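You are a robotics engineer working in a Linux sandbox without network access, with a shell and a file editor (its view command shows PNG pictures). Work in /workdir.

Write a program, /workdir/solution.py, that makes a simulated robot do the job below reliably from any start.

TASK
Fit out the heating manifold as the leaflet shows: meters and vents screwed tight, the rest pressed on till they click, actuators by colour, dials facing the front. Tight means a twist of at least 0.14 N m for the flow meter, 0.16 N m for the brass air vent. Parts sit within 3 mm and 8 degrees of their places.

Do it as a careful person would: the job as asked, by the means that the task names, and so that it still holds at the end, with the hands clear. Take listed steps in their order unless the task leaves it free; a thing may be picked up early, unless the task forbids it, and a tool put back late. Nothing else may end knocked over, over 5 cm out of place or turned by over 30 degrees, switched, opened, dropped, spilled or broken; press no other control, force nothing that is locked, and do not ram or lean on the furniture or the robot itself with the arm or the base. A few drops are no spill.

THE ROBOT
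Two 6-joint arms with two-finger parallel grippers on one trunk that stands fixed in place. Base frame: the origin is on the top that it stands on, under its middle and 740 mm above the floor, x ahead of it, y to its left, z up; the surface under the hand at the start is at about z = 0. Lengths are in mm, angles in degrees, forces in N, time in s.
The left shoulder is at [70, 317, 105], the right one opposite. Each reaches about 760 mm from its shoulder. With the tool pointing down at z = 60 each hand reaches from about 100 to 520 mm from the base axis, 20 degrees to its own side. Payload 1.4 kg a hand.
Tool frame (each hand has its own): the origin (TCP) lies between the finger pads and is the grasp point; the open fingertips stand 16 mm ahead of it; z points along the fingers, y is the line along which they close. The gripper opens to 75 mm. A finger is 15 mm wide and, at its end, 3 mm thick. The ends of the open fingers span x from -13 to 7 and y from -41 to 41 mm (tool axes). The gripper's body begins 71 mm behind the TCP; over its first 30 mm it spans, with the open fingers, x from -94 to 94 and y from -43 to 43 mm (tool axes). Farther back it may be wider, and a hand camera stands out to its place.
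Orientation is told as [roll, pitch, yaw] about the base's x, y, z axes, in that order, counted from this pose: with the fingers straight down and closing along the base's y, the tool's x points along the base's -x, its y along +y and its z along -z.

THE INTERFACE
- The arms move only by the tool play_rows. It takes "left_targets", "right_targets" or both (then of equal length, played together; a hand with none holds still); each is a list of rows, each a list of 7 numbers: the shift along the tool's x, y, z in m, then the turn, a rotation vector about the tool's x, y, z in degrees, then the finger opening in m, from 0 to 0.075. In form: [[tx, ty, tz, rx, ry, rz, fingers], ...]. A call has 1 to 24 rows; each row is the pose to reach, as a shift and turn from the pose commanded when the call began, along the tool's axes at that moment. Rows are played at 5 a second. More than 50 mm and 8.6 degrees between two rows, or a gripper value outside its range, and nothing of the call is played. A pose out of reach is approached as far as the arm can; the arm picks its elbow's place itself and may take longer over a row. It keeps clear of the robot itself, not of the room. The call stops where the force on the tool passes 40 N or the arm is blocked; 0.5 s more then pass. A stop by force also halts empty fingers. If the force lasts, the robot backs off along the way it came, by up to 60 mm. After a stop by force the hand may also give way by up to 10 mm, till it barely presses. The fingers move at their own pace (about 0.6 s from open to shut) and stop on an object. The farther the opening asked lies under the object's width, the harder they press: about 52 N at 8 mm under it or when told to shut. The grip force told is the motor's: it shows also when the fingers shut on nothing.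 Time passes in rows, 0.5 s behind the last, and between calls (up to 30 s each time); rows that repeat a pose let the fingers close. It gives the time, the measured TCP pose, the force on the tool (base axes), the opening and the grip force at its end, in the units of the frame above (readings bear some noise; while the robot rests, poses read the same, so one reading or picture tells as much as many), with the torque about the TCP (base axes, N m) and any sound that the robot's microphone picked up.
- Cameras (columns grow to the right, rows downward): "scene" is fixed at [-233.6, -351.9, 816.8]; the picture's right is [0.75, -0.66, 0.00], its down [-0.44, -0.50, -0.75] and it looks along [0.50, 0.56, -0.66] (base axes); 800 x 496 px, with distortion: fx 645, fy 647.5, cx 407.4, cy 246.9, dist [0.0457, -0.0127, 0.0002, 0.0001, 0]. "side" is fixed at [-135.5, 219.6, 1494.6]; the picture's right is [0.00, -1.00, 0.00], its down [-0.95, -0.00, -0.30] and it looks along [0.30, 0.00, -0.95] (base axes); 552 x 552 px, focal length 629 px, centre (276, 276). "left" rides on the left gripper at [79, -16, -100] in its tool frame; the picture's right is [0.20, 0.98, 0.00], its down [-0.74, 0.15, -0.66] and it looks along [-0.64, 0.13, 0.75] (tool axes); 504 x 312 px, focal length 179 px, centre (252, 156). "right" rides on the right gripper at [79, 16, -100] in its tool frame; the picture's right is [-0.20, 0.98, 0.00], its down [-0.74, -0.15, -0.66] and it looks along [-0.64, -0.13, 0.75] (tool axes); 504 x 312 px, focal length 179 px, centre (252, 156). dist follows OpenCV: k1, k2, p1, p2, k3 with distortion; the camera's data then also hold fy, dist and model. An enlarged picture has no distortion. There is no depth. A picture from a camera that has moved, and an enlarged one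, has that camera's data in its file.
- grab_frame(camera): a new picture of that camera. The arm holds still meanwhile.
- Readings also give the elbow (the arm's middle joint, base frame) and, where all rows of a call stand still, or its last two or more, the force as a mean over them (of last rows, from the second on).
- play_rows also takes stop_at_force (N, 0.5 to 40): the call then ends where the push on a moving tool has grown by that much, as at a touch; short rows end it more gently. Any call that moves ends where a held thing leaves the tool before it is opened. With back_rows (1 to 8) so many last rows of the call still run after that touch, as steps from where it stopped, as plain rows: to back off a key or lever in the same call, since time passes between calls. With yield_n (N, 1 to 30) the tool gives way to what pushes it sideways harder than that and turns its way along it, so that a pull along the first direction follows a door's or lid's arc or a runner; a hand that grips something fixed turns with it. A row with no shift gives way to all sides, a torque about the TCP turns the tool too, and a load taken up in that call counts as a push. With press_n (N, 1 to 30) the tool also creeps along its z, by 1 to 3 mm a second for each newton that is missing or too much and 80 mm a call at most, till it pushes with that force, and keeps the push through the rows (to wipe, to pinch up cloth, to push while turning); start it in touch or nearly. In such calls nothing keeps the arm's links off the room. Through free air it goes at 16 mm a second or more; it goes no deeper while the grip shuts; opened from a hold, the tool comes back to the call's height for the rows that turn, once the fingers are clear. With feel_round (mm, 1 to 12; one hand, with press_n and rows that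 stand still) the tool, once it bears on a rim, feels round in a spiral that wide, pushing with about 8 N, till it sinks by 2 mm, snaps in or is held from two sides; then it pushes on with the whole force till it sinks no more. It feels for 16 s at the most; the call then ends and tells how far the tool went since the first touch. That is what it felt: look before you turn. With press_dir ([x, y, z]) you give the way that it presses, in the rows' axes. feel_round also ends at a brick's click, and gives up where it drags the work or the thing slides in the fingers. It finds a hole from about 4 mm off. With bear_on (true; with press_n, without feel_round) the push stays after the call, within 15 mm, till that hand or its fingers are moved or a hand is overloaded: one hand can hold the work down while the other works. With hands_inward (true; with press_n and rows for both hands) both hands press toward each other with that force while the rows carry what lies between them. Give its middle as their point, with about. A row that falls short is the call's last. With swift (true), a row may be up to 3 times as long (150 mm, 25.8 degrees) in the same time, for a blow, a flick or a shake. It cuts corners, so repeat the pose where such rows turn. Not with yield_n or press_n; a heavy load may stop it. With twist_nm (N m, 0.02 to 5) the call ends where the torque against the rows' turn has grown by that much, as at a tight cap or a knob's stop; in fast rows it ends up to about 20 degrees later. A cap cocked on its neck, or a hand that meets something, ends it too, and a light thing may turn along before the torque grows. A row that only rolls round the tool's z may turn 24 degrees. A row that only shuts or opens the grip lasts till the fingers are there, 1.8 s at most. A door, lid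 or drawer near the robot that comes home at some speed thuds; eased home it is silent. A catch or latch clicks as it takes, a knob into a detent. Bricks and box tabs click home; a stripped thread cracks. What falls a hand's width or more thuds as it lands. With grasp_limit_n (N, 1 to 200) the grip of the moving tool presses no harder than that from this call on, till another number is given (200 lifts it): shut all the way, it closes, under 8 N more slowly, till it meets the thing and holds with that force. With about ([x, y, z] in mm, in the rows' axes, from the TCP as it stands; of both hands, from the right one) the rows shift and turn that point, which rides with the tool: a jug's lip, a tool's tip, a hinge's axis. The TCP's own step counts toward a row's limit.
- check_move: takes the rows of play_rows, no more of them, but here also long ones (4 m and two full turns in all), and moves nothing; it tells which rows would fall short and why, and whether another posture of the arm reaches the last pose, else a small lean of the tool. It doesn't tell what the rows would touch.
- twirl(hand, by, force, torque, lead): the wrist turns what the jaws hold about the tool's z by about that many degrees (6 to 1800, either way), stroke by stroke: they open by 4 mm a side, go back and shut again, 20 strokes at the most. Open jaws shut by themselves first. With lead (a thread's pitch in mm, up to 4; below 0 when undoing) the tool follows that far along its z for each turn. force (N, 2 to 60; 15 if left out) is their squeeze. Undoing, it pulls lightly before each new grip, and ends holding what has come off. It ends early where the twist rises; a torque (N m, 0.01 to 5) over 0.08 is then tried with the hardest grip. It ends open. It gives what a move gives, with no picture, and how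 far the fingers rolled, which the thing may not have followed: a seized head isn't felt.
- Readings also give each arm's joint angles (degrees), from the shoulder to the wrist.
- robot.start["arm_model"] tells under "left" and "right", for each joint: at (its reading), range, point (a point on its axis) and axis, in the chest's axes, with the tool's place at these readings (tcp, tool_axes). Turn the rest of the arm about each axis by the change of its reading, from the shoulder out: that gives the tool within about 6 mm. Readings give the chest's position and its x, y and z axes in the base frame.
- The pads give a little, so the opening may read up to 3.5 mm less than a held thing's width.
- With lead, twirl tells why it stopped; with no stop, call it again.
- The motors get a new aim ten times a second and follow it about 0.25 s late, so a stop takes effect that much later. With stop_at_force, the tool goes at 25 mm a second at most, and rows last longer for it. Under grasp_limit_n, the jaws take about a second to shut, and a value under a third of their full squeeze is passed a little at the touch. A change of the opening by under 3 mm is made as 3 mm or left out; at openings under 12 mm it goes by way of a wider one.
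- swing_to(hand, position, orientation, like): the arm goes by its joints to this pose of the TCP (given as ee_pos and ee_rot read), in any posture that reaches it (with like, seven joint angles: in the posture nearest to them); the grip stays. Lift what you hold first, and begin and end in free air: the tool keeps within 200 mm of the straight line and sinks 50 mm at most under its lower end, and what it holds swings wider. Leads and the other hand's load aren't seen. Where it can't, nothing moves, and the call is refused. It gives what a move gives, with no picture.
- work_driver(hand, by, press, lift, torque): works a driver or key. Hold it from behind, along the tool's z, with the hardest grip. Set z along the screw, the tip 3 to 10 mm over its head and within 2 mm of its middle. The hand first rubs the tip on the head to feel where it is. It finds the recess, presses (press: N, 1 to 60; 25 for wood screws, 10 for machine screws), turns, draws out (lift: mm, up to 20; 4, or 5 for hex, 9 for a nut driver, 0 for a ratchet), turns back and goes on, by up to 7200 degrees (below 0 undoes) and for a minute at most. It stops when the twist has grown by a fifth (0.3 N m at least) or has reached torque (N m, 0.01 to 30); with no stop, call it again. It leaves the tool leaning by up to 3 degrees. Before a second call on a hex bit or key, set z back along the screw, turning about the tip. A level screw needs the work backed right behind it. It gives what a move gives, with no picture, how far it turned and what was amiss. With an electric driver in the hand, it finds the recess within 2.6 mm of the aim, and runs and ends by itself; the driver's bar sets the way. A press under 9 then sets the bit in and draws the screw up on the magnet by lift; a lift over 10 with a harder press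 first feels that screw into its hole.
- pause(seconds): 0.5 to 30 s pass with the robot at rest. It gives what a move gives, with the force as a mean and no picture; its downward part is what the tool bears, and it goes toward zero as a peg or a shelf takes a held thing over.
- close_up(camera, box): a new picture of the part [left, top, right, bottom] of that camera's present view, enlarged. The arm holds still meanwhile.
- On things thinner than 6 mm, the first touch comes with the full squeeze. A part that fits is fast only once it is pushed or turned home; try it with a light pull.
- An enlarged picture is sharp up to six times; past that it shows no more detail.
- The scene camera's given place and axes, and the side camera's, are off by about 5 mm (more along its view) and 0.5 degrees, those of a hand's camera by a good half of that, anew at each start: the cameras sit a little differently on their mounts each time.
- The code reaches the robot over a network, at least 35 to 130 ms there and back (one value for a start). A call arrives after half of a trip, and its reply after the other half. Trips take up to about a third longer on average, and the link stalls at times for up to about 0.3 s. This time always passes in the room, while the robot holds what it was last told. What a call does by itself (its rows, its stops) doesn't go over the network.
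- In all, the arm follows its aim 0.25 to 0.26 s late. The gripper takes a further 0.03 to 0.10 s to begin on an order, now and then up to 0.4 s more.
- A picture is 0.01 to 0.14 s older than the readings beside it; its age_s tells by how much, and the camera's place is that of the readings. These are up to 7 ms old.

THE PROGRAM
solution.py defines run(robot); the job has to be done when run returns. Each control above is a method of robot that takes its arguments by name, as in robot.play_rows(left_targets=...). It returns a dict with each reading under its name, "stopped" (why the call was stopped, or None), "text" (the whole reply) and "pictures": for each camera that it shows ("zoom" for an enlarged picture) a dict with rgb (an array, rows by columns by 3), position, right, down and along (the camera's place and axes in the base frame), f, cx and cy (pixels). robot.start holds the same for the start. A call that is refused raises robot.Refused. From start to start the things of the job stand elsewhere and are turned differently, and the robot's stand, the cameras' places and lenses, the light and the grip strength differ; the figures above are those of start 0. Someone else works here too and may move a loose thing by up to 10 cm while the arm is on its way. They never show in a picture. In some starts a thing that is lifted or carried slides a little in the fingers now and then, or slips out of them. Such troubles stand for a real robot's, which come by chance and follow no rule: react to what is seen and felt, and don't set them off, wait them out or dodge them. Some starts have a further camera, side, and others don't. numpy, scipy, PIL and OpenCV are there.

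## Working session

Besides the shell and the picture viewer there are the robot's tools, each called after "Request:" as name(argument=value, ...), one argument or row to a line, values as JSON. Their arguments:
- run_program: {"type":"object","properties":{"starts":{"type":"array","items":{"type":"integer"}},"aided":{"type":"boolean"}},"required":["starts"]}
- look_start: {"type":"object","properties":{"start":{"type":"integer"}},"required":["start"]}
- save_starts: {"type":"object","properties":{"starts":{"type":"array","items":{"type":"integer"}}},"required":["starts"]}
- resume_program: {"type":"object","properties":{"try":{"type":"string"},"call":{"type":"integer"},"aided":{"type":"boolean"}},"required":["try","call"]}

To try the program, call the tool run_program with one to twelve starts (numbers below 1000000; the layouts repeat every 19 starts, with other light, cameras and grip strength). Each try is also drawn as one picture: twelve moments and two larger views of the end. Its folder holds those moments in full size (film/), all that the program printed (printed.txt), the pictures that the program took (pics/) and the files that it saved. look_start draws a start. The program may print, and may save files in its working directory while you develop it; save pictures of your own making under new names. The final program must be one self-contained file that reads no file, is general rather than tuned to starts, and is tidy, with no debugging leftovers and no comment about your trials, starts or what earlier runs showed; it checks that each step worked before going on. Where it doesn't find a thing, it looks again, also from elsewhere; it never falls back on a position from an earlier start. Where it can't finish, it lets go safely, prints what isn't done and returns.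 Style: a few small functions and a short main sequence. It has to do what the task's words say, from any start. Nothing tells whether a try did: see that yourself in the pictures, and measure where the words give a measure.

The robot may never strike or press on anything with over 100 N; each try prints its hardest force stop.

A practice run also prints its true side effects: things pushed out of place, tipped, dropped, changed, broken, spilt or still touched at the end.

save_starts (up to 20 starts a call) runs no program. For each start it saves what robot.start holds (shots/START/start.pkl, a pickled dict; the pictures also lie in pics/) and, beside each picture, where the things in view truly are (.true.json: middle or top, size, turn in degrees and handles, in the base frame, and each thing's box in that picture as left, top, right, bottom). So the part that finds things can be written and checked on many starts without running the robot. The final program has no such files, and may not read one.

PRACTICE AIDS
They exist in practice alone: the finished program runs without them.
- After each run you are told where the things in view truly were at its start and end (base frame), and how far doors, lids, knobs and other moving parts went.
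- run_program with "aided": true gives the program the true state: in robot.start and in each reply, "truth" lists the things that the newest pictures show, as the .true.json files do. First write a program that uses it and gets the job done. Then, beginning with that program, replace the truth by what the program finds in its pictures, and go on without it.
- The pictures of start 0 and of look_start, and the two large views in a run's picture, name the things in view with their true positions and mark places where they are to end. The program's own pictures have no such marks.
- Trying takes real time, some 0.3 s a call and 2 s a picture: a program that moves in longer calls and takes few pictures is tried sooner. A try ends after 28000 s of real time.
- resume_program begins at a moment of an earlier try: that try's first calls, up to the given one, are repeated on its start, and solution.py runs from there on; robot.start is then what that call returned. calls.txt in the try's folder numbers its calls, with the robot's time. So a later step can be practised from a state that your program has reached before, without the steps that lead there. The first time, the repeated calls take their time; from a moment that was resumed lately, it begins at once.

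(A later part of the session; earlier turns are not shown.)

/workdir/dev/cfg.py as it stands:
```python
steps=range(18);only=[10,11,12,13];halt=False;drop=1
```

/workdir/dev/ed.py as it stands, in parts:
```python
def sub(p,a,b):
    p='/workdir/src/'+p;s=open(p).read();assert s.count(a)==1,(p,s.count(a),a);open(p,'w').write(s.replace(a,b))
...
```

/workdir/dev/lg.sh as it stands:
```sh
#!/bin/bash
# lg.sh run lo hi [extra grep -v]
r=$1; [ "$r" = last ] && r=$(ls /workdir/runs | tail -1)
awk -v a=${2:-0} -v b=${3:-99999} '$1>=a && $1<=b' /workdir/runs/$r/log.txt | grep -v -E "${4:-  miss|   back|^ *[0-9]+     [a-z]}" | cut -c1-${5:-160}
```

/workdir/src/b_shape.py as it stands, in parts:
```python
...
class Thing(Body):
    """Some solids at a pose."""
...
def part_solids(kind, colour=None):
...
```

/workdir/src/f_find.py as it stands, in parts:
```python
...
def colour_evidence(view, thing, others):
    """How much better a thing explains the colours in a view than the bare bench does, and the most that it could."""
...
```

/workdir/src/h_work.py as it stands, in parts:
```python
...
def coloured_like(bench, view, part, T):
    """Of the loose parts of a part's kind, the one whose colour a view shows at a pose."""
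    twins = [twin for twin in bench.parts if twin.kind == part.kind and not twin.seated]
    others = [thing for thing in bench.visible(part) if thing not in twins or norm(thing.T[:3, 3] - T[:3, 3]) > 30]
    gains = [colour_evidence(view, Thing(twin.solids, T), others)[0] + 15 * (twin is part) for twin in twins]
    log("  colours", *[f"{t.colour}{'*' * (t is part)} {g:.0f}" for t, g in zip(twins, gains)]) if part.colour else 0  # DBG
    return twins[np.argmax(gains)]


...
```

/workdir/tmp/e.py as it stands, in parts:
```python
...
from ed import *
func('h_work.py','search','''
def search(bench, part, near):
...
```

```bash
cd /workdir; cat src/g_plan.py; cat src/d_arm.py
```

```text
from f_find import *
# ---------------------------------------------------------------- planning

EASY, BACK = 6, 40
THREADED = ("meter", "vent")
# How far above its seat a part meets each edge that it has to pass.
EDGES = dict(meter=[7.5], vent=[7.5], collar=[73, 37.5], actuator=[12.4], handle=[10], dial=[24.3])


class Grasp:
    """A way to hold a part: the tool's pose in the part's frame, the width there, and how much it is avoided."""

    def __init__(self, tool, width, cost=0):
        self.tool, self.width, self.cost = tool, width, cost
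        self.steep, self.by_wall = tool[2, 2] < -0.93, width < 8


def across(width, height, ahead, pitches, turn=np.eye(4), cost=0):
    """Grasps of the point at a height on a part's axis, which lies so far ahead of the TCP."""
    return [Grasp(shift(z=height) @ turn @ ry(-pitch) @ DOWN @ shift(z=-ahead), width, cost) for pitch in pitches]


STEEP, FLAT = (0, 8, -15, 15, -30, 30, 45), (60, 75, 90, 110, 130, -50, -70, -90, -110, -130)
GRASPS = dict(
    meter=across(19, 57, 0, STEEP) + across(19, 48, 8, FLAT),
    vent=across(34, 44, 0, STEEP) + across(32, 33, 3, FLAT),
    collar=across(33, 11, 9, STEEP) + across(33, 11, 4, FLAT) + across(33, 17, 11, (*STEEP, 51), cost=3)
    + [grasp for side, lean in product((-1, 1), (0, 14, 28))
       for grasp in across(5, 22, 8, (0, 12, -12), shift(1.5, 13.6 * side) @ rx(-lean * side), cost=2 + lean / 20)],
    actuator=across(42, 40, 0, STEEP) + across(42, 40, 5, FLAT) + across(42, 42, 10, STEEP, cost=3)
    + across(42, 17, 5, (110, 130, -110, -130), cost=2),
    handle=across(18, 10, 8, STEEP) + across(60, 15, 10, (68, *FLAT), rz(90))
    + across(16, 8, 10, STEEP, rx(90)) + across(16, 8, 10, STEEP, rx(90) @ rz(180)),
    dial=across(14, 55, 0, STEEP, rz(90)) + across(40, 51, 6, STEEP)
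    + [grasp for angle in (0, -25, 25, -50, 50, 130, 155, 180, 205, 230)
       for grasp in across(40, 51, 11.5, FLAT[:5], rx(angle), cost=abs(angle) > 0)])


def spins(part):
    """The turns about its axis that leave a part the same."""
    return rz(np.arange(0, 360, 180 if part.kind in ("handle", "dial") else 15))


def lift_of(part, T):
    """How far a part has to rise straight up to get clear; 0 on the table, which it leaves along the tool."""
    return EDGES[part.kind][0] + 25 if T[2, 3] > 75 else 25 * racked(T)


def way_eases(bench, arm, part, T, openings, ways):
    """The least gap (mm) or joint reserve (degrees) at tool poses and on the ways (poses, openings) from them."""
    reach, things = reserve(arm.joints(T)), bench.obstacles(arm, part)
    ease = np.where(T[..., 2, 2] < 0.1, np.minimum(reach + 1, 12), -99)
    for way, openings in [(T, openings), *ways]:
        for opening in np.unique(openings):
            k = (ease > -3) & (openings == opening)
            q = arm.reaching(way[k])
            room, q = reserve(q) + 6, np.nan_to_num(q)
            ease[k] = np.min([ease[k], room, clearance(things, arm.balls(q, opening), 12), arm.self_gaps(q, opening) - 5], 0)
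    k = ease > -3
    blind = clearance(things, balls_at(T[k], SIGHT_LINE * (1, arm.side, 1, 1)), 1) < 0
    ease[k] = np.minimum(ease[k], np.where(blind, 3.5, 12))
    for bad in bench.bad_poses:
        ease = ease - 3 * (norm(((T - bad) * (2, 2, 2, 0.04)).reshape(*T.shape[:-2], 16), axis=-1) < 1.4)
    return np.where(ease > -3, np.minimum(ease, 8 + ease / 10) + np.minimum(reach, 30) / 30, -99)


def eases(bench, arm, part, poses, grasps, lifted=True):
    """How freely an arm takes or leaves a part, by pose, grasp and spin."""
    T = np.asarray(poses)[:, None, None] @ spins(part) @ np.array([grasp.tool for grasp in grasps])[:, None]
    widths, costs = np.array([(grasp.width, grasp.cost) for grasp in grasps]).T[..., None]
    lift = lift_of(part, poses[0])
    openings = opening_for(widths, poses[0])
    ways = [(T @ shift(z=-k * max(BACK, lift - 15)), openings) for k in (0.5, 1)]
    ways += [(shift(z=k * lift) @ T, widths) for k in (0.4, 0.7, 1) if lift and lifted]
    return way_eases(bench, arm, part, T, openings, ways) - costs - T[..., 2, 2]


def opening_for(width, T):
    return np.minimum(width + (10 if T[2, 3] > 75 else 14), 75)


def roomy_opening(bench, arm, part, grasp, T):
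    """The opening that leaves the fingers as much room round a part as they have beside them."""
    q, things = arm.reaching(T @ shift(z=np.array([0, -12, -24]))), bench.obstacles(arm, part)
    openings = np.minimum(opening_for(grasp.width, part.T) + np.array([0, 4, 8, 12]) * (not grasp.by_wall), 75)
    rooms = [min((opening - grasp.width) / 2, clearance(things, balls_at(arm.tool(q), finger_balls(opening))).min() + 1)
             for opening in openings]
    return openings[np.argmax(rooms)]


def pick_ease(bench, part, T):
    return max(eases(bench, arm, part, [T], GRASPS[part.kind]).max() for arm in bench.arms)


def free_poses(bench, part):
    """Poses at free places of the table in which a part can be left for a while."""
    points = cells(bench, 15, 8).reshape(-1, 3)
    room = clearance([*bench.visible(part), *bench.walls, *STAND], np.insert(points, 3, 0, axis=1)[:, None], 110)
    room = np.where((room > 45) & (points[:, 0] > 110), room, -1e3)
    for bad in bench.bad_poses:
        room[norm(points - bad[:3, 3], axis=1) < 70] -= 60
    left, right = (norm(points - arm.foot[:3, 3], axis=1) for arm in bench.arms)
    poses = []
    for off in (abs(left - 400), abs(right - 400), abs(left - 290), abs(right - 290), *[np.maximum(left, right)] * 2):
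        place = points[(room - 0.4 * off).argmax()]
        room = np.where(norm(points - place, axis=1) < 100, -1e3, room)
        poses += [shift(*place[:2]) @ rz(yaw) @ rest for rest in rests(part)[:1 + (part.kind in ("collar", "actuator"))]
                  for yaw in ([0] if all_round(part, rest) else range(0, 360, 30))]
    return np.array(poses)


def route(bench, part, seat, grasps, takes):
    """The first move on a part's easiest way to its seat: ease, arm, grasp and the part's next pose.

    `takes` tells how easily each arm gets each grasp now. Where no grasp serves at both ends, the part
    is left on the table and taken anew, twice at the most.
    """
    every = grasps + [grasp for grasp in GRASPS[part.kind] if grasp not in grasps]
    goals = seat @ rz(np.arange(0, 180, 15)) if part.kind == "dial" else seat[None]
    puts = np.array([eases(bench, arm, part, goals, every) for arm in bench.arms])
    if part.kind in THREADED:
        puts = np.min([np.roll(puts, k, -1) for k in range(4)], 0)
    puts -= np.array([1.5 * (not grasp.steep) + 99 * grasp.by_wall for grasp in every])[:, None]
    onward = puts
    if np.minimum(takes, onward.max((1, 3))[:, :len(grasps)]).max() < EASY:
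        spots = free_poses(bench, part)
        stays = np.array([eases(bench, arm, part, spots, every) for arm in bench.arms])
        worth = puts.max((1, 3))
        for _ in range(2):
            spot_worth = np.minimum(stays.max(3), worth[:, None]).max((0, 2)) - 2
            relays = np.minimum(stays, spot_worth[:, None, None]) + stays / 100
            worth = np.maximum(worth, relays.max((1, 3)))
        goals, onward = np.r_[goals, spots], np.concatenate([onward, relays], 1)
    onward, takes = onward[:, :, :len(grasps)], takes[:, None, :, None]
    total = np.minimum(takes, onward) + (takes + onward) / 20
    arm, goal, grasp, spin = np.unravel_index(total.argmax(), total.shape)
    return total.max(), bench.arms[arm], grasps[grasp], goals[goal] @ spins(part)[spin]


def plan_pick(bench, part, seat):
    """The ease of a part's way to its seat, and the arm, the grasp and the tool's pose for its first pick."""
    grasps = GRASPS[part.kind]
    takes = np.array([eases(bench, arm, part, [part.T], grasps)[0] for arm in bench.arms])
    ease, arm, grasp, _ = route(bench, part, seat, grasps, takes.max(2))
    spin = takes[bench.arms.index(arm), grasps.index(grasp)].argmax()
    return ease, arm, grasp, part.T @ spins(part)[spin] @ grasp.tool


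def shove_starts(bench, part, way):
    """Where shut fingers can begin to shove a part one way: just behind it or, less surely, set on its top.

    Gives arms, tool poses, their eases, how much they are avoided, and how far the fingers go before the part follows.
    """
    azimuth, lean, roll = grid(range(0, 360, 30), (0, 12, 24, 36, 48), range(0, 360, 30))
    turns = rz(azimuth) @ ry(-lean) @ rz(roll - azimuth) @ DOWN @ shift(z=-16)
    middle, balls = apply(part.T, part.bulk), balls_at(part.T, part.balls)
    ahead, aside = apply(inv(shift(*middle) @ rz(heading(way))), balls[:, :3])[:, :2].T
    behind = middle + way * ((ahead - balls[:, 3])[abs(aside) < balls[:, 3] + 8].min() - 13)
    hollow, top = part.kind == "collar" and all_round(part, part.T), part.corners()[:, 2].max()
    for place, cost, slack in (((*behind[:2], 0.28 * top), 0, 9), ((*middle[:2], top - 5 * hollow), 0 if hollow else 7, 0)):
        T = shift(*place) @ turns
        T = T[clearance([part], balls_at(T, finger_balls(0))) > 3] if slack else T
        for arm in bench.arms if len(T) else ():
            yield arm, T, way_eases(bench, arm, part, T, 0, [(T @ shift(z=-BACK), 0)]), cost, slack


def plan_shove(bench, part):
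    """How shut fingers shove a hemmed-in part into the open: ease, arm, the tool's pose and its shift."""
    things, options, best = [*bench.visible(part), *bench.walls, *STAND], [], (-99, None, None, None)
    for direction, length in product(range(0, 360, 20), (35, 65, 105)):
        way = apply(rz(direction), (1, 0, 0))
        path = shift(*np.outer(way * length, np.linspace(0, 1, 8)))
        gaps = clearance(things, balls_at(path @ part.T, part.balls), 8)
        if gaps.min() > min(gaps[0], 3) - 2 and gaps[-1] >= 8:
            after = pick_ease(bench, part, path[-1] @ part.T) - 1
            room = clearance(things, np.array([[(*apply(path[-1], part.centre())[:2], 70, 0)]]), 80)[0]
            options.append((after, after / 10 + gaps.mean() / 4 + room / 15 - length / 70 - 6, way, length))
    for after, bonus, way, length in sorted(options, key=lambda option: -option[0] - option[1]):
        for arm, T, ease, cost, slack in shove_starts(bench, part, way) if after + bonus > best[0] else ():
            k, path = np.argsort(-ease + T[:, 2, 2])[:60], shift(*np.outer(way * (length + slack), (1, 0.8, 0.55, 0.3)))
            ease = np.minimum(ease[k], way_eases(bench, arm, part, path[0] @ T[k], 0, [(S @ T[k], 0) for S in path[1:]]))
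            ease = ease - 2 * (1 + T[k, 2, 2])
            best = max(best, (min(ease.max(), after) + bonus - cost, arm, T[k[ease.argmax()]], path[0]), key=lambda b: b[0])
    return best
from c_sight import *
# ---------------------------------------------------------------- the arms

DOWN = pose(np.diag([-1.0, 1, -1]))
LOWEST, HIGHEST = np.array([[-148, -88, 2, -88, 2, -118], [173, 118, 175, 88, 178, 118]])
STIFFNESS = np.array([80, 80, 80, 10, 10, 10]) * 1000.0
ERROR_SPREAD = np.array([15, 15, 15, 2, 2, 0.01] + [3] * 6 + [2, 2, 2, 0.3, 0.3, 0.3])
PARKED = np.array([0, -30, 85, 80, 90, 0.0])
WRIST = np.array([(0, 0, 0, 48), (55, 0, -74, 38)], float)
FOREARM = np.array([(x, 0, 55, 42) for x in (0, 50, 100, 150, 200)], float)
POSTS = [Thing([Solid("dark", points)], np.eye(4)) for points in (
    lathe([(57, 0), (57, 57)], sides=12), np.r_[lathe([(47, 0)], sides=12), lathe([(47, 700)], shift(-235), 12)],
    *(lathe([(50, 0), (50, 140)], shift(60, y), 12) for y in (-300, 300)))]
STAND = POSTS + [block((-48, 48), (-116, 116), (0, 55), shift(60, y)) for y in (-300, 300)]


class Setback(Exception):
    """A step did not work out and has to be tried anew."""


def links(side, q):
    """The frames of an arm's links and its tool, seen from its foot; side is 1 right and -1 left."""
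    q = np.moveaxis(q, -1, 0)
    frames = [shift(z=105) @ rz(side * q[0])]
    for joint in (shift(20) @ ry(q[1]), shift(z=264) @ ry(q[2] - 90), shift(245, 0, 60) @ ry(q[3] - 90),
                  shift(z=-74) @ rx(side * (90 - q[4])), rz(-side * q[5]), shift(-44, 0, -166.3) @ DOWN):
        frames.append(frames[-1] @ joint)
    return frames


def solve_joints(side, T):
    """The joint angles that put the tool at T, seen from the arm's foot; NaN where it is too far."""
    x, y, z = np.moveaxis(apply(T, (-44, 0, -166.3)), -1, 0)
    azimuth = np.arctan2(y, x)
    M = rz(-np.degrees(azimuth)) @ T @ DOWN
    pitch, roll, yaw = (np.arctan2(M[..., 0, 2], M[..., 2, 2]), np.arcsin(np.clip(M[..., 1, 2], -1, 1)),
                        np.arctan2(M[..., 1, 0], M[..., 1, 1]))
    out, up = np.hypot(x, y) - 20 + 74 * np.sin(pitch), z - 105 + 74 * np.cos(pitch)
    bend = (out ** 2 + up ** 2 - 264 ** 2 - 252.24 ** 2) / (2 * 264 * 252.24)
    bend = np.arccos(np.where(abs(bend) < 1, bend, np.nan))
    shoulder = np.arctan2(out, up) - np.arctan2(252.24 * np.sin(bend), 264 + 252.24 * np.cos(bend))
    elbow = bend + np.radians(13.76)
    wrist = (pitch - shoulder - elbow) % (2 * np.pi) - np.pi
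    return np.degrees(np.stack([side * azimuth, shoulder, elbow, wrist, np.pi / 2 + side * roll, -side * yaw], -1))


def outreach(q):
    """How far the wrist is ahead of the arm's upright axis, where the arm can't be steered by poses."""
    shoulder, elbow, wrist = np.moveaxis(np.radians(np.cumsum(q[..., 1:4], -1)), -1, 0)
    return 20 + 264 * np.sin(shoulder) + 245 * np.sin(elbow) - 60 * np.cos(elbow) + 74 * np.sin(wrist)


def reserve(q):
    """How far a posture keeps from the joints' limits, the stretched elbow and the aligned wrist."""
    room = np.minimum(q - LOWEST - (0, 0, 22, 0, 8, 0), HIGHEST - q - (0, 0, 0, 0, 8, 0)).min(-1)
    return np.nan_to_num(np.minimum(room, outreach(q) / 4 - 10), nan=-99)


def between(A, B, mm=30, degrees=7):
    """Evenly spaced poses after A up to B."""
    twist = to_twist(inv(A) @ B)
    count = int(np.ceil(max(norm(twist[:3]) / mm, norm(twist[3:]) / degrees, 1)))
    return np.array([A @ from_twist(twist * k / count) for k in range(1, count + 1)])


class Arm:
    """One arm, whose poses are true ones.

    `error` holds how its foot, joints and camera differ from the readings, `local` what a close look
    has added to that, and `lead` how far its joints have to be aimed past their goal.
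    """

    def __init__(self, robot, name, sounds):
        self.robot, self.name, self.sounds, self.side = robot, name, sounds, 1 if name == "right" else -1
        self.foot = shift(60, -300 * self.side)
        self.error, self.local, self.lead = np.zeros(18), np.eye(4), np.zeros(6)
        self.held = self.hold = self.grasp = self.taken_at = self.way_out = None
        self.opening = 75.0
        self.take(robot.start)
        self.aim = self.q.copy()
        self.lens = robot.start["pictures"][name]
        self.mount = inv(self.as_read(self.q)) @ camera_pose(self.lens)

    def take(self, reply):
        turn = Rotation.from_euler("xyz", reply[self.name + "_ee_rot"], degrees=True).as_matrix()
        fine = solve_joints(self.side, inv(self.foot) @ pose(turn, reply[self.name + "_ee_pos"]) @ DOWN)
        rough = np.delete(reply[self.name + "_joint angles"], 2)
        self.q = fine if abs(fine - rough).max() < 2 else rough
        self.reply, self.width = reply, reply[self.name + "_width"]
        if self.held:
            self.held.T = self.tool() @ self.hold

    def call(self, control, **arguments):
        try:
            reply = getattr(self.robot, control)(**arguments)
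        except self.robot.Refused as refusal:
            raise Setback(refusal)
        self.sounds += re.findall("snap|pop", "".join(re.findall("heard.*", reply["text"])))
        return reply

    def clicked(self):
        """Whether the part in work has been heard to snap on, and not to pop off since."""
        return self.sounds[-1:] == ["snap"]

    def as_read(self, q):
        return self.foot @ links(self.side, q)[-1]

    def base(self):
        return self.local @ self.foot @ from_twist(self.error[:6])

    def tool(self, q=None):
        return self.base() @ links(self.side, (self.q if q is None else q) + self.error[6:12])[-1]

    def camera(self, q=None):
        return self.tool(q) @ self.mount @ from_twist(self.error[12:])

    def joints(self, T):
        """The joint readings at a true tool pose."""
        return solve_joints(self.side, inv(self.base()) @ T) - self.error[6:12]

    def reaching(self, T, pivot=(0, 0, 0)):
        """Like joints, but the tool leans outward a little about a point of it where the wrist would pass its limit."""
        q, lean = self.joints(T), 0
        axes = pose(at=apply(T, pivot)) @ rz(self.side * np.nan_to_num(q[..., 0]))
        upright = inv(axes) @ T
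        for _ in range(3):
            lean = np.clip(lean + 0.8 * (np.nan_to_num(q[..., 3]) - HIGHEST[3] + 4), 0, 10)
            q = self.joints(axes @ ry(-lean) @ upright)
        return q

    def hand(self, opening):
        housing = balls_at(self.mount, CAMERA_HOUSING)
        return np.r_[finger_balls(opening), HAND, housing, np.linspace((0, 0, -113, 13), housing.mean(0), 6)[:-1]]

    def balls(self, q, opening, load=np.zeros((0, 4))):
        """Balls that fill the forearm, the wrist, the hand and its load in some postures."""
        frames = [self.base() @ F for F in links(self.side, q + self.error[6:12])]
        return np.concatenate([balls_at(frames[2], FOREARM), balls_at(frames[3], WRIST),
                               balls_at(frames[6], np.r_[self.hand(opening), load])], -2)

    def self_gaps(self, q, opening):
        """How far the hand keeps from the stand and the upper arm, by the readings, in some postures."""
        frames = [self.foot @ F for F in links(self.side, q)]
        hand = self.hand(opening)
        x, y, z = np.moveaxis(apply(inv(frames[1]) @ frames[6], hand[:, :3]), -1, 0)
        from_arm = np.sqrt(x ** 2 + y ** 2 + (z - np.clip(z, 0, 264)) ** 2) - hand[:, 3] - 43
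        return np.minimum(from_arm.min(1), clearance(STAND, balls_at(frames[6], hand), 25))

    def hull(self, q):
        """The room that the arm takes in a posture."""
        balls = np.r_[self.balls(q, 75), [(*apply(self.foot, (0, 0, 105)), 50)]]
        corners = balls[:, None, :3] + balls[:, None, 3:] * box((-1, 1), (-1, 1), (-1, 1))
        return Thing([Solid("dark", corners.reshape(-1, 3))], np.eye(4))

    def gripper(self):
        return Thing(gripper_solids(self.width), self.tool())

    def spaced(self, postures, mm=40, degrees=7.5):
        """These postures, the first one left out, with others between them where they lie far apart."""
        steps = []
        for a, b in zip(postures, postures[1:]):
            poses = self.as_read(np.linspace(a, b, 9))
            moves = np.array([to_twist(T) for T in inv(poses[:-1]) @ poses[1:]])
            count = 8 * max(norm(moves[:, :3], axis=1).max() / mm, norm(moves[:, 3:], axis=1).max() / degrees)
            steps += list(np.linspace(a, b, int(count) + 2)[1:])
        return np.array(steps)

    def play(self, postures, opening=None, **options):
        """Goes through postures with the joints moving evenly; tells whether a stop that was asked for came."""
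        if not np.isfinite(postures).all():
            raise Setback("a pose is out of reach")
        self.opening = self.opening if opening is None else opening
        steps = self.spaced([self.aim, *np.clip(postures, LOWEST + 0.5, HIGHEST - 0.5)])
        for batch in np.split(steps, range(24, len(steps), 24)):
            twists = [to_twist(T) for T in inv(self.as_read(self.aim)) @ self.as_read(batch)]
            rows = [[*twist[:3] / 1000, *twist[3:], self.opening / 1000] for twist in twists]
            self.take(self.call("play_rows", **{self.name + "_targets": rows}, **options))
            self.aim, reply = batch[-1], self.reply
            if reply["stopped"] or "out of reach" in reply["text"]:
                self.rest()
                if "torque grew" in str(reply["stopped"]):
                    return True
                raise Setback(reply["stopped"] or "a pose is out of reach")
        return False

    def rest(self):
        """Makes the commanded pose the one that the arm stands at, if need be after backing off."""
        for _ in range(4):
            try:
                self.take(self.call("swing_to", hand=self.name, position=self.reply[self.name + "_ee_pos"],
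                                    orientation=self.reply[self.name + "_ee_rot"]))
                break
            except Setback:
                self.take(self.call("play_rows", **{self.name + "_targets": [[0, 0, -0.012, 0, 0, 0, self.opening / 1000]]}))
        self.aim, self.lead = self.q.copy(), np.zeros(6)

    def point(self):
        """The point in the tool's frame that matters most: the held part's foot, or the fingers' ends."""
        return self.hold[:3, 3] if self.held else np.array([0, 0, 10.0])

    def follow(self, poses, **options):
        return self.play(self.reaching(poses, self.point()) + self.lead, **options)

    def line(self, T, mm=15, **options):
        """Moves the tool straight to T."""
        return self.follow(between(self.tool(self.aim - self.lead), T, mm), **options)

    def settle(self, T, start, within):
        """Learns the lead with which the tool arrives at T when it comes from start."""
        for gain, slack, most in ((1, 1, 20), (0.7, 1, 11), (0.6, 1.3, 9), (0.5, 1.8, 9), (0.4, 2.5, 9)):
            self.follow(np.r_[between(self.tool(self.aim - self.lead), start, 6), [start]])
            self.line(T, 3)
            miss = apply(T, self.point()) - apply(self.tool(), self.point())
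            log("   miss", miss)  # DBG
            if norm(miss * (1, 1, 0.4)) < within * slack:
                return
            if norm(miss) > 20 or miss @ unit((T - start)[:3, 3]) > most:
                raise Setback("the hand is held up")
            self.lead = self.lead + gain * (self.reaching(T, self.point()) - self.q)

    def strain(self, force):
        """The lead with which the tool pushes straight down with a force."""
        heights = apply(self.tool(self.q + np.r_[np.eye(6), -np.eye(6)] / 2), self.point())[:, 2]
        return np.degrees(np.degrees(heights[6:] - heights[:6]) * force / STIFFNESS)

    def grip(self, opening, force=200):
        self.play([self.aim], opening, grasp_limit_n=force)

    def withdraw(self):
        """Takes the hand out of a tight place the way that it came."""
        way_out, self.way_out = self.way_out, None
        if way_out is not None:
            self.line(way_out, 6)

    def view(self, picture):
        view = View(picture, self.camera())
        view.gripper = [self.gripper()]
        return view

    def look(self):
        return self.view(self.call("grab_frame", camera=self.name)["pictures"][self.name])

    def zoom(self, points, margin=10):
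        """An enlarged view of those of the points that are in sight."""
        whole = self.view(self.lens)
        pixels = whole.project(points)
        pixels = pixels[whole.shows(pixels)]
        if not len(pixels):
            return self.look()
        low, high = pixels.min(0) - margin, pixels.max(0) + margin
        size = whole.size * np.clip(((high - low) / whole.size).max(), 1 / 6, 1)
        corner = np.clip((low + high - size) / 2, 0, whole.size - size)
        box = [int(v) for v in (*corner, *(corner + size))]
        return self.view(self.call("close_up", camera=self.name, box=box)["pictures"]["zoom"])
```

```bash
cd /workdir; cat dev/ed.py; python - <<'E'
import sys;sys.path.insert(0,'dev')
from ed import *
sub('h_work.py','''    gains = [colour_evidence(view, Thing(twin.solids, T), others)[0] + 15 * (twin is part) for twin in twins]''','''    gains = [colour_evidence(view, Thing(part_solids(twin.kind, twin.colour), T), others)[0] + 25 * (twin is part) for twin in twins]''')
E
dev/lg.sh 063_start8 500 620 | head -60
```

```text
def sub(p,a,b):
    p='/workdir/src/'+p;s=open(p).read();assert s.count(a)==1,(p,s.count(a),a);open(p,'w').write(s.replace(a,b))
def func(p,name,text,indent=''):
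    """replace a whole function or method"""
    import re
    p='/workdir/src/'+p;L=open(p).read().split('\n')
    i=next(k for k,l in enumerate(L) if l.startswith(indent+'def '+name+'('))
    j=next((k for k in range(i+1,len(L)) if L[k].strip() and len(L[k])-len(L[k].lstrip())<=len(indent)),len(L))
    while not L[j-1].strip(): j-=1
    new=text.strip('\n').split('\n') if text else []
    if not text:
        while j<len(L) and not L[j].strip(): j+=1
    open(p,'w').write('\n'.join(L[:i]+new+L[j:]))
 502   held 0.89 [-0.1 -0.1 -0.1  0.4  0.1 -0.2] of 0.89 0.89 0.89 0.00
 502  deliver 11.90 [375.  155.2 128.8]
 502    carry -2.92 6.11 [ 63. 126. 180. 218. 249. 246. 236. 225. 192.]
 503   ! play_rows heard: thud
 504 !! SETBACK stopped in row 7: the held thing left the tool (injected)
 504   lost at [400. 455. 203.]
 528   found blue handle [575. 290.   9.] 436.25
 528   found collar [422. 638.  11.] 369.70
 528   found red handle [270. 576.   9.] 322.40
 528   found orange actuator [466. 413.  28.] 260.58
 528   maybe orange actuator [466. 413.  28.] 260.58
 531   inspect orange actuator 0.47 0.76 [-2.1  0.5  4.3] [ 0.1 -0.1  0.5]
 531   colours orange* 887
 531  pick orange actuator [464.  413.6  31.9] 9.94 left 5
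 535   inspect orange actuator 0.53 0.46 [ 0.1 -2.8 -1.3] [ 0.  -0.3  0.2]
 535   colours orange* 529
 542    at [-0.1 -0.3 -1.5 -0.  -0.2 -0.4]
 543   grip 40.90 for 42 55.30
 546   held 0.80 [-0.4 -0.3  0.9  0.2 -0.3 -0.2] of 0.80 0.80 0.80 0.00
 546  deliver 10.38 [375.  155.2 128.8]
 546    carry -2.11 6.94 [ 58.  81. 238. 247. 240. 235. 226. 220. 192.]
 547   ! play_rows heard: thud | stopped in row 9 (left hand): the held thing left the tool; the commanded pose is now the measured one
 548 !! SETBACK stopped in row 9 (left hand): the held thing left the tool; the commanded pose is now the measured one
 548   lost at [439. 340. 233.]
 571   found blue handle [694. 216.  10.] 295.98
 571   found orange actuator [726. 290.  22.] 155.18
 571   maybe orange actuator [726. 290.  22.] 155.24
 575   inspect orange actuator 0.19 0.70 [-6.5  2.6  3.5] [ 0.  -0.   2.2]
 575   colours orange* 735
 575  pick orange actuator [719.8 292.8  25.6] -102.49 right 8
 575  drag -99
 575 !! SETBACK the orange actuator is out of reach
 575   lost at [720. 293.  26.]
 595   found blue handle [694. 215.  10.] 628.58
 595   found orange actuator [723. 291.  22.] 418.72
 595   maybe orange actuator [723. 291.  22.] 419.16
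 598   inspect orange actuator 0.20 0.70 [-3.  2.  3.] [-0.  0. -2.]
 598   colours orange* 741
 598  pick orange actuator [720.  292.8  24.9] -102.49 right 8
 598  drag -99
 598 !! SETBACK the orange actuator is out of reach
 598   lost at [720. 293.  25.]
 615   found blue handle [693. 213.  10.] 640.50
 615   found orange actuator [722. 292.  21.] 427.48
 615   maybe orange actuator [722. 292.  21.] 428.39
 618   inspect orange actuator 0.24 0.66 [-1.9  1.9  5.4] [-0.1  0.  -3.6]
 618   colours orange* 809
 618  pick orange actuator [719.7 293.5  26.5] -102.49 right 8
 618  drag -99
 618 !! SETBACK the orange actuator is out of reach
 618   lost at [720. 293.  26.]
```

```bash
cd /workdir; dev/lg.sh 063_start11 100 1000 | grep -v -E "found|colours|  grip|   at " | head -150
```

```text
 119 leaflet 0.35 [ 200. -355.    0.    0.    0.   -8.]
 119 rack 1.94 0.50 [  49.6 -269.7    0.3    0.    -0.    -2.7]
 119 == green actuator
 119  pick green actuator [341.9 140.5  25.9] 10.58 right 5
 124   inspect green actuator 0.59 0.64 [-2.3  1.3  2.6] [ 0.1 -0.2  0.8]
 133   held 0.93 [-1.  -0.1 -0.4  0.4 -0.5 -0.1] of 0.93 0.93 0.93 0.00
 133  deliver 11.05 [354.1 -81.1 128.8]
 133    carry -2.53 13.07 [ 54. 131. 179. 203. 212. 216. 210. 202. 192.]
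 134   ! play_rows heard: thud
 135 !! SETBACK stopped in row 10: the held thing left the tool (injected)
 135   lost at [347.  32. 206.]
 233 !! SETBACK the green actuator has not been seen
 233   lost at None
 301    route 20 2.00 20.00
 333   maybe green actuator [ 654. -772.   26.] 9.96
 336   inspect green actuator -0.40 -0.59 [ 8.4  0.1 -0.7] [ 0.  -0.   0.1]
 338   inspect green actuator 0.50 -0.16 [41.5 22.9 -5. ] [ 62.3 -73.5  62.3]
 338 !! SETBACK the green actuator has not been seen
 338   lost at None
 411    route 35 2.00 20.00
 428    route 17 2.00 20.00
 442 !! SETBACK the green actuator has not been seen
 442   lost at None
 524    route 41 -0.98 17.03
 540    route 16 -0.69 17.33
 552   maybe green actuator [ 572. -783.   26.] 11.23
 556   inspect green actuator -0.40 -0.95 [ 0.9 -3.   0.5] [-0.   0.  -0.1]
 558   inspect green actuator -0.50 -0.95 [ 3.1 -0.   1.3] [-0.  0.  0.]
 558 !! SETBACK the green actuator has not been seen
 558   lost at None
 663 == yellow actuator
 663  pick yellow actuator [468.6 241.1  22. ] 8.23 left 10
 667   inspect yellow actuator 0.33 0.60 [-0.1 -1.7  1.5] [ 0.   0.1 -0.4]
 678   held 0.65 [1.  0.1 0.4 0.  0.6 0.2] of 0.65 0.65 0.65 0.00
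 678  deliver 8.68 [450.2 310.5  21. ]
 678    carry -2.70 27.72 [54. 54. 54. 52. 53. 56. 58. 58. 58.]
 680 !! SETBACK stopped in row 8: the held thing left the tool (injected)
 680   lost at [450. 270.  54.]
 706   maybe yellow actuator [376. 310.  22.] 693.46
 709   inspect yellow actuator 0.54 0.77 [0.6 0.8 2. ] [-0.  -0.1 -0.7]
 709  pick yellow actuator [376.5 310.3  24.2] 9.90 left 8
 714   inspect yellow actuator 0.47 0.83 [-2.6 -1.2  0.2] [ 0.   0.1 -0.1]
 723   held 0.84 [ 0.4  0.1  1.3 -0.2  0.8  0.7] of 0.84 0.83 0.83 0.00
 723  deliver 10.34 [ 354.4 -131.1  128.8]
 723    carry -2.89 22.00 [ 60.  67.  82.  97. 152. 183. 214. 205. 192.]
 729   seat 0.79 [-2.3 -1.6  0.8]
 731   held 0.62 [ 0.2  0.1 -0.1  0.   0.1 -0.1] of 0.62 0.62 0.62 4.00
 736   lowered [ 1.2  0.4 10.2] tilt 0.94 [-2.8, 3.1, 1.6]
 737    push 0 [ 1.   0.3 10.1] [-1.6, 2.6, -0.4]
 738    push 4 [-0.5  0.3  0.6] [-0.9, 1.2, 2.7]
 739    push 4 [-0.  -0.1  0.2] [-0.6, 1.4, 5.1]
 740    push 7 [ 0.1 -0.4 -1.3] [-1.7, 0.9, 9.6]
 741   rests [1.5 0.5 1.9]
 748   seat 0.91 [-0.8  0.9  1.6]
 755    push 10 [-0.2  0.6 -2. ] [0.6, -0.3, 12.8]
 756    push 10 [-0.   0.7 -2.2] [0.2, -0.4, 14.6]
 757   ! play_rows heard: snap
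 757    push 17 [ 0.4  0.4 -4.2] [0.3, -0.8, 20.8]
 760 == purple actuator
 760  pick purple actuator [543.1 100.   21. ] 7.29 left 13
 762    route 16 -1.57 16.33
 766   inspect purple actuator 0.47 0.76 [-2.7 -1.2  3.5] [ 0.1 -0.2 -1.1]
 777   held 0.91 [ 1.  -0.   5.2 -0.1 -0.4 -0.3] of 0.91 0.90 0.90 0.00
 777  deliver 7.76 [450.2 258.5  21. ]
 777    carry -2.29 12.71 [54. 54. 54. 54. 53. 52. 59. 59. 59.]
 779 !! SETBACK stopped in row 8: the held thing left the tool (injected)
 779   lost at [507. 155.  48.]
 802   maybe purple actuator [462. 145.  27.] 151.63
 805   inspect purple actuator 0.37 0.83 [-2.1 -1.5  1.9] [ 0.  -0.  -0.9]
 805  pick purple actuator [459.7 143.7  28.8] 2.46 right 16
 805  drag 10.33
 810   inspect purple actuator 0.33 0.75 [-1.2  1.  -1.3] [ 0.  -0.1  1.9]
 816   dragged [21.  39.4 -3.6] for [22.  38.1  0. ] z -2.54 push [-1.1, -0.4, 0.3]
 820   inspect purple actuator 0.29 0.71 [  2.7 -11.7   0.3] [-0.  -0.1 -0.1]
 820  pick purple actuator [479.1 166.6  27.8] 2.41 right 16
 820  drag 9.46
 824   inspect purple actuator 0.13 0.54 [4.  1.1 0.4] [-0.1 -0.  -3.1]
 830   dragged [-41.   10.6   2.2] for [-41.3  15.    0. ] z -1.05 push [3.9, -0.6, -1.3]
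 834   inspect purple actuator 0.17 0.56 [-3.7 -2.8 -0.5] [-0.1  0.  -3. ]
 834  pick purple actuator [444.5 173.9  27.7] 2.40 right 16
 836    route 299 -4.27 -1.53
 846   inspect purple actuator 0.16 0.35 [-0.5 -1.8  0.8] [ 0.  -0.  -2.6]
 855   held 0.88 [ 4.7 -0.  -3.4  0.2 -2.5 -0.2] of 0.58 0.55 0.88 -8.00
 855  deliver -103.21 [448.5 236.6  21. ]
 855    carry 0.00 0.00 [46. 46. 46. 48. 51. 53. 56. 56. 56.]
 863 !! SETBACK the part sits badly in the fingers
 863  pick purple actuator [444.  172.1  28.5] 2.17 right 16
 863  drag 9.99
 864    route 299 -22.14 -21.51
 864 !! SETBACK there is no free way
 864  pick purple actuator [444.  172.1  28.5] 2.17 right 16
 868   inspect purple actuator 0.20 0.44 [ 3.7 -6.9 -0.1] [ 0.  -0.  -1.6]
 877   held 0.90 [ 2.8  0.2 -2.5  0.2 -2.5 -0.2] of 0.79 0.86 0.90 -4.00
 877  deliver -0.81 [ 106.4 -604.    21. ]
 877    route 40 0.00 1.88
 877    carry -3.07 0.36 [ 46.  77. 152. 197. 222. 141. 100.  82.  52.]
 881   held 0.10 [-1.7  0.2 -1.7 -0.1 -0.1  0.1] of 0.07 0.10 0.10 0.00
 883   held anyhow 0.43 [   9.2   -1.1   -2.3 -126.5    8.5 -103.4]
 888   down [ 1.2  0.2  1.7 -0.1 -4.  -2.6]
 890  pick purple actuator [ 120.5 -580.2   21. ] 6.91 right 12
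 894   inspect purple actuator -0.35 -0.17 [-1.6  9.2 -0.7] [  0.   -0.  -11.9]
 896   inspect purple actuator 0.39 0.47 [21.  40.5 -1. ] [ 85.5 158.4  -0.3]
 896  pick purple actuator [ 141.4 -539.7   20. ] 6.85 right 12
 900   inspect purple actuator 0.42 0.29 [-1.1 -0.2 -0. ] [-0.2  0.1 -0. ]
 909   held 0.68 [-1.2 -0.6  2.   0.2 -1.9  0.3] of 0.68 0.68 0.38 -12.00
 909  deliver 8.57 [  97.6 -714.5   21. ]
 909    carry -2.09 5.26 [47. 66. 86. 94. 98. 59. 52. 52. 52.]
 912   held 0.57 [-0.1 -0.1  0.4 -0.2  0.3 -0.1] of 0.57 0.57 0.57 0.00
 917   down [-0.3 -1.1 -1.6  0.2  0.4  0.1]
 919  pick purple actuator [ 119.3 -703.3   21. ] 10.11 right 7
 924   inspect purple actuator 0.50 0.84 [ 3.  -1.8  2.3] [ 0. -0.  1.]
 933   held 0.97 [ 2.2 -0.2  2.  -0.4  1.4  0.8] of 0.97 0.96 0.96 0.00
 933  deliver 10.60 [ 354.7 -181.1  128.8]
 933    carry -2.82 7.04 [ 55.  52.  56.  85. 102. 118. 184. 193. 192.]
 939   seat 0.85 [-0.7 -2.5 -0.4]
 941   held 0.76 [-0.5  0.   0.5  0.1 -0.  -0.1] of 0.76 0.76 0.76 0.00
 946   lowered [ 0.5 -0.4 10.6] tilt 1.11 [0.1, -1.3, 3.2]
 947    push 0 [ 0.6 -0.3 10.6] [-0.8, -0.5, 1.7]
 948    push 4 [-1.2 -1.4  3.4] [1.5, 0.6, 0.6]
 949    push 4 [-0.6 -1.5  0.7] [0.3, -0.5, 4.6]
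 950    push 7 [-0.8 -0.9 -0.4] [-1.5, -2.4, 9.1]
 951   rests [-0.3  0.1  1.8]
 957   seat 0.88 [ 1.   0.4 -0.3]
 966    push 10 [-0.5  0.4  0.7] [1.1, -0.4, 14.9]
 967   ! play_rows heard: snap
 967    push 17 [-1.1 -0.6 -1.4] [-2.6, -0.7, 15.6]
 970 == orange actuator
 970  pick orange actuator [239.8 200.7  26.7] 9.90 right 7
 974   inspect orange actuator 0.39 0.53 [ 0.4 -2.9 -1.6] [-0.1 -0.1 -1.5]
 985   held 0.76 [ 3.1 -0.3  0.4 -0.   0.4  0.1] of 0.76 0.75 0.75 4.00
 985  deliver 10.24 [ 355.  -231.1  128.8]
 985    carry -1.84 6.56 [ 41. 104. 161. 197. 212. 244. 237. 228. 192.]
 986   ! play_rows heard: thud
 987 !! SETBACK stopped in row 10: the held thing left the tool (injected)
 987   lost at [293. -55. 206.]
```

```bash
cd /workdir; cat dev/slips.py; cat dev/x3.py; python dev/slips.py 06 2>&1 | tail -60
```

```text
import glob,re,sys
for f in sorted(glob.glob(f'/workdir/runs/{sys.argv[1]}*/log.txt')):
    L=open(f).read().split('\n');name=f.split('/')[-2]
    if sum('== ' in l for l in L)<2: continue
    out=[];kind=None
    for i,l in enumerate(L):
        m=re.search(r'== (.*)',l)
        if m: kind=m[1]
        if 'SETBACK' in l and 'held thing' in l:
            prev=[x for x in L[:i] if re.search('deliver|push|lowered|grip|turn|down',x)][-1].split()[1]
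            pk=next((x for x in reversed(L[:i]) if ' pick ' in x),'');pk=re.search(r'\[(.*?)\]',pk)[1].split()
            nx=next((x for x in L[i:i+400] if ' pick ' in x or '== ' in x),'');m=re.search(r'pick .*\[(.*?)\] (\S+)',nx)
            out.append(f"{l.split()[0]} {kind.split()[-1]}@{prev} {round(float(pk[0]))},{round(float(pk[1]))}->"+(','.join(str(round(float(v))) for v in m[1].split())+f' e{float(m[2]):.0f}' if m else 'none'))
    print('\n'+name,'; '.join(out[:9])) if out else print(name[9:],end=' ')
"""whole job, or part of it; dev/cfg.py tells what"""
import sys,pickle,time,glob,os,traceback
sys.path[:0]=['/workdir/src','/workdir/dev']
from h_work import *
import h_work,dbg
from dbg import Spy
def run(robot):
    cfg={};exec(open('/workdir/dev/cfg.py').read(),cfg)
    t0=time.process_time();todo=cfg.get('steps',range(18))
    if robot.start['time']>0:
        f=min(cfg['states'],key=lambda f:abs(pickle.load(open(f,'rb')).time-robot.start['time']))
        import fix;b=fix.update(pickle.load(open(f,"rb")));b.robot=Spy(robot,int(os.path.basename(f)[:4]))
        for a in b.arms: a.robot=b.robot
        todo=[k for k in todo if k>=b.step]
    else:
        b=Bench(Spy(robot));b.step=0;survey(b);keep('survey',b,True);todo=cfg.get('only',todo)
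    S=seats(b);out=[]
    if 'exp' in cfg:
        cfg.update({k:v for k,v in globals().items() if k not in cfg});cfg['exp'](b,S);keep('end',b);return
    if cfg.get('drop'):
        STATE['rng']=np.random.default_rng(int(abs(sum(robot.start['left_ee_pos']))*100)+cfg.get('seed',0));travel=Bench.travel
        def carry(self,arm,goal):
            STATE['carrying']=arm.held and arm.grasp.width
            try: travel(self,arm,goal)
            finally: STATE['carrying']=None
        Bench.travel=carry
    for k in todo:
        b.step=k;c=STATE['calls'];STATE['armed']=cfg.get('drop')
        ok=install(b,*S[k]);out.append(f"{k}{'' if ok else ' FAILED'}")
        if not ok and cfg.get('halt',True): break
    b.step+=1;keep('end',b)
    clear_hands(b)
    L=open('log.txt').read().split('\n')
    print('steps',len(out),[o for o in out if 'F' in o],'calls',STATE['calls'],'MB',__import__('resource').getrusage(0).ru_maxrss//1024,'cpu',round(time.process_time()-t0),[l.replace('!! SETBACK ','').replace(' actuator','').strip()[:34] for l in L if 'SETBACK' in l and 'injected' not in l][:9])

062_start11 132 actuator@deliver 341,141->none; 1292 actuator@deliver 468,242->414,311,24 e10; 1393 actuator@deliver 543,101->541,105,26 e7; 1526 actuator@deliver 240,201->none; 2674 dial@deliver 270,-650->432,-482,12 e3; 3193 dial@deliver 162,-480->156,-506,9 e8

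062_start13 139 actuator@deliver 360,512->500,571,26 e8; 292 actuator@deliver 408,741->437,604,28 e8; 417 actuator@deliver 559,554->721,445,26 e-4; 772 actuator@deliver 381,645->635,496,30 e10; 864 dial@deliver 482,174->544,71,13 e9; 1119 dial@deliver 156,104->689,427,35 e9

062_start17 134 actuator@deliver 294,516->323,540,24 e8; 245 actuator@deliver 273,658->284,658,30 e2; 414 actuator@deliver 484,491->472,480,26 e10; 507 actuator@deliver 401,573->none; 1636 dial@deliver 516,166->476,176,8 e10; 1786 dial@deliver 156,127->188,181,6 e6; 2069 dial@deliver 143,649->129,655,9 e10; 2103 dial@deliver 129,655->187,644,11 e10

062_start2 133 actuator@deliver 348,473->483,649,26 e8; 167 actuator@deliver 483,649->103,599,27 e4; 304 actuator@deliver 411,799->406,494,25 e3; 646 actuator@deliver 508,560->504,556,35 e11; 738 actuator@grip 519,601->502,609,27 e8; 772 actuator@deliver 502,609->383,541,29 e12; 960 dial@deliver 524,238->483,-82,35 e7; 1477 dial@deliver 193,4->173,5,8 e9

062_start5 129 actuator@deliver 321,526->none; 1273 actuator@deliver 283,645->321,679,32 e4; 1394 actuator@deliver 587,449->624,498,33 e4; 1455 actuator@deliver 200,556->none; 2497 actuator@deliver 392,655->386,658,29 e12; 2568 dial@deliver 146,123->55,-396,34 e-102; 3184 dial@deliver -89,114->none

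062_start8 209 actuator@deliver 471,395->565,528,29 e8

063_start11 135 actuator@deliver 342,140->none; 680 actuator@deliver 469,241->376,310,24 e10; 779 actuator@deliver 543,100->460,144,29 e2; 987 actuator@deliver 240,201->352,0,23 e-103

063_start13 140 actuator@deliver 360,512->235,529,23 e10; 264 actuator@deliver 407,741->515,668,29 e8; 400 actuator@deliver 509,516->580,306,32 e4; 523 actuator@deliver 379,644->443,488,25 e8

063_start17 136 actuator@deliver 294,516->244,500,24 e10; 229 actuator@deliver 274,658->368,642,30 e2; 518 actuator@deliver 483,493->513,434,28 e10; 608 actuator@deliver 398,575->516,470,26 e8

063_start2 131 actuator@deliver 348,473->341,554,29 e12; 203 actuator@deliver 410,798->490,629,28 e8; 332 actuator@deliver 452,590->393,547,26 e8; 440 actuator@deliver 295,586->440,595,26 e8

063_start5 133 actuator@deliver 321,526->452,404,25 e8; 267 actuator@deliver 283,645->406,542,25 e8; 392 actuator@deliver 586,449->568,294,25 e8; 516 actuator@deliver 371,645->365,621,31 e11

063_start8 135 actuator@deliver 471,395->608,403,27 e8; 259 actuator@deliver 436,765->593,605,30 e8; 355 actuator@deliver 465,550->562,356,29 e8; 504 actuator@deliver 369,562->464,414,32 e10; 548 actuator@deliver 464,414->720,293,26 e-102
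```

```bash
cd /workdir; ls shots | tr '\n' ' '; ls shots/8 shots/8/pics; grep -h "^ *[0-9]* manifold" runs/063*/log.txt runs/062_start13/log.txt; cat dev/sv.py; cat dev/why.py
```

```text
0 1 10 11 12 13 14 15 16 17 18 2 3 4 5 6 7 8 9 shots/8:
pics
start.pkl

shots/8/pics:
000_left.json
000_left.png
000_left.true.json
000_right.json
000_right.png
000_right.true.json
000_scene.json
000_scene.png
000_scene.true.json
000_side.json
000_side.png
000_side.true.json
   1 manifold 0.65 0.92 [ 264.9 -156.6]
   1 manifold 0.64 0.90 [279.1 230.3]
   1 manifold 0.66 0.95 [281.9 239.4]
   1 manifold 0.72 0.96 [294.4 240.2]
   1 manifold 0.20 0.35 [278.6 234.7]
   1 manifold 0.71 0.94 [285.4 230.2]
   1 manifold 0.64 0.90 [279.1 230.3]
import sys,pickle,glob,json,time
sys.path[:0]=['/workdir/src','/workdir/dev']
from f_find import *
from show import sheet
import dbg
def load(f):
    b=pickle.load(open(f,'rb'))
    for v in b.views: v.smooth=cv2.GaussianBlur(v.rgb.astype(np.float32),(0,0),0.8)
    return b
def surveyed(s): return load(sorted(glob.glob(f'/workdir/runs/*_start{s}/states/*_survey.pkl'))[-1])
def topimg(b,h=14,views=None,k=2):
    P=cells(b,h);tot=0;W=1e-9
    for v in views or b.views:
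        w=v.worth(P,[b.manifold]);tot=tot+w[...,None]*np.log(sample(v.smooth,v.project(P))+6);W=W+w
    im=np.clip(np.exp(tot/W[...,None])*1.3,0,255).astype(np.uint8)
    im[(W>0.003)!=cv2.erode((W>0.003)*1.0,np.ones((3,3)))]=(0,0,255);im[(W>0.1)!=cv2.erode((W>0.1)*1.0,np.ones((3,3)))]=(0,255,0)
    im=cv2.resize(im,None,fx=k,fy=k)
    for t in b.visible(b.manifold):
        for s in t.solids:
            u=(apply(inv(b.manifold.T)@t.T,s.points)-(-340,-640,0))[:,1::-1]/CELL*k+k/2
            cv2.polylines(im,[cv2.convexHull(u.astype(np.int32))],True,(0,255,255) if s.paint in('white','wood','mirror') else (255,255,255))
    return im[::-1,::-1]
import sys;sys.path[:0]=['/workdir/src','/workdir/dev']
from h_work import *
import pickle,glob,fix
def state(run,n):
    f=[f for f in sorted(glob.glob(f'/workdir/runs/{run}/states/*')) if int(f.split('/')[-1][:4])<=n][-1];print(f.split('/')[-1]);return fix.update(pickle.load(open(f,'rb')))
def name(b,o): return getattr(o,'name',None) or next((n for n in('table','manifold','rack','leaflet') if getattr(b,n) is o),'wall/arm')
def near(b,a,part,T,op,n=3):
    q=a.reaching(T);B=a.balls(q,op);R=[]
    for o in b.obstacles(a,part):
        c=clearance([o],B[:,None],15);R.append((c.min(),name(b,o),apply(inv(T),B[c.argmin(),:3]).round()))
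    return 'q',q.round(),'res',reserve(q).round(),'self',a.self_gaps(q[None],op).round(),[(round(c,1),nm,x) for c,nm,x in sorted(R,key=lambda r:r[0])[:n] if c<15]
def best(b,part,T,G=None,n=3,**k):
    G=G or GRASPS[part.kind];E=np.array([eases(b,a,part,[T],G,**k)[0] for a in b.arms])
    for i in np.argsort(-E.ravel())[:n]:
        a,g,s=np.unravel_index(i,E.shape);X=T@spins(part)[s]@G[g].tool
        print(b.arms[a].name,'g',GRASPS[part.kind].index(G[g]),'s',s,round(E[a,g,s],1),'y',X[:3,1].round(2),'z',X[:3,2].round(2),*near(b,b.arms[a],part,X,opening_for(G[g].width,T)))
```

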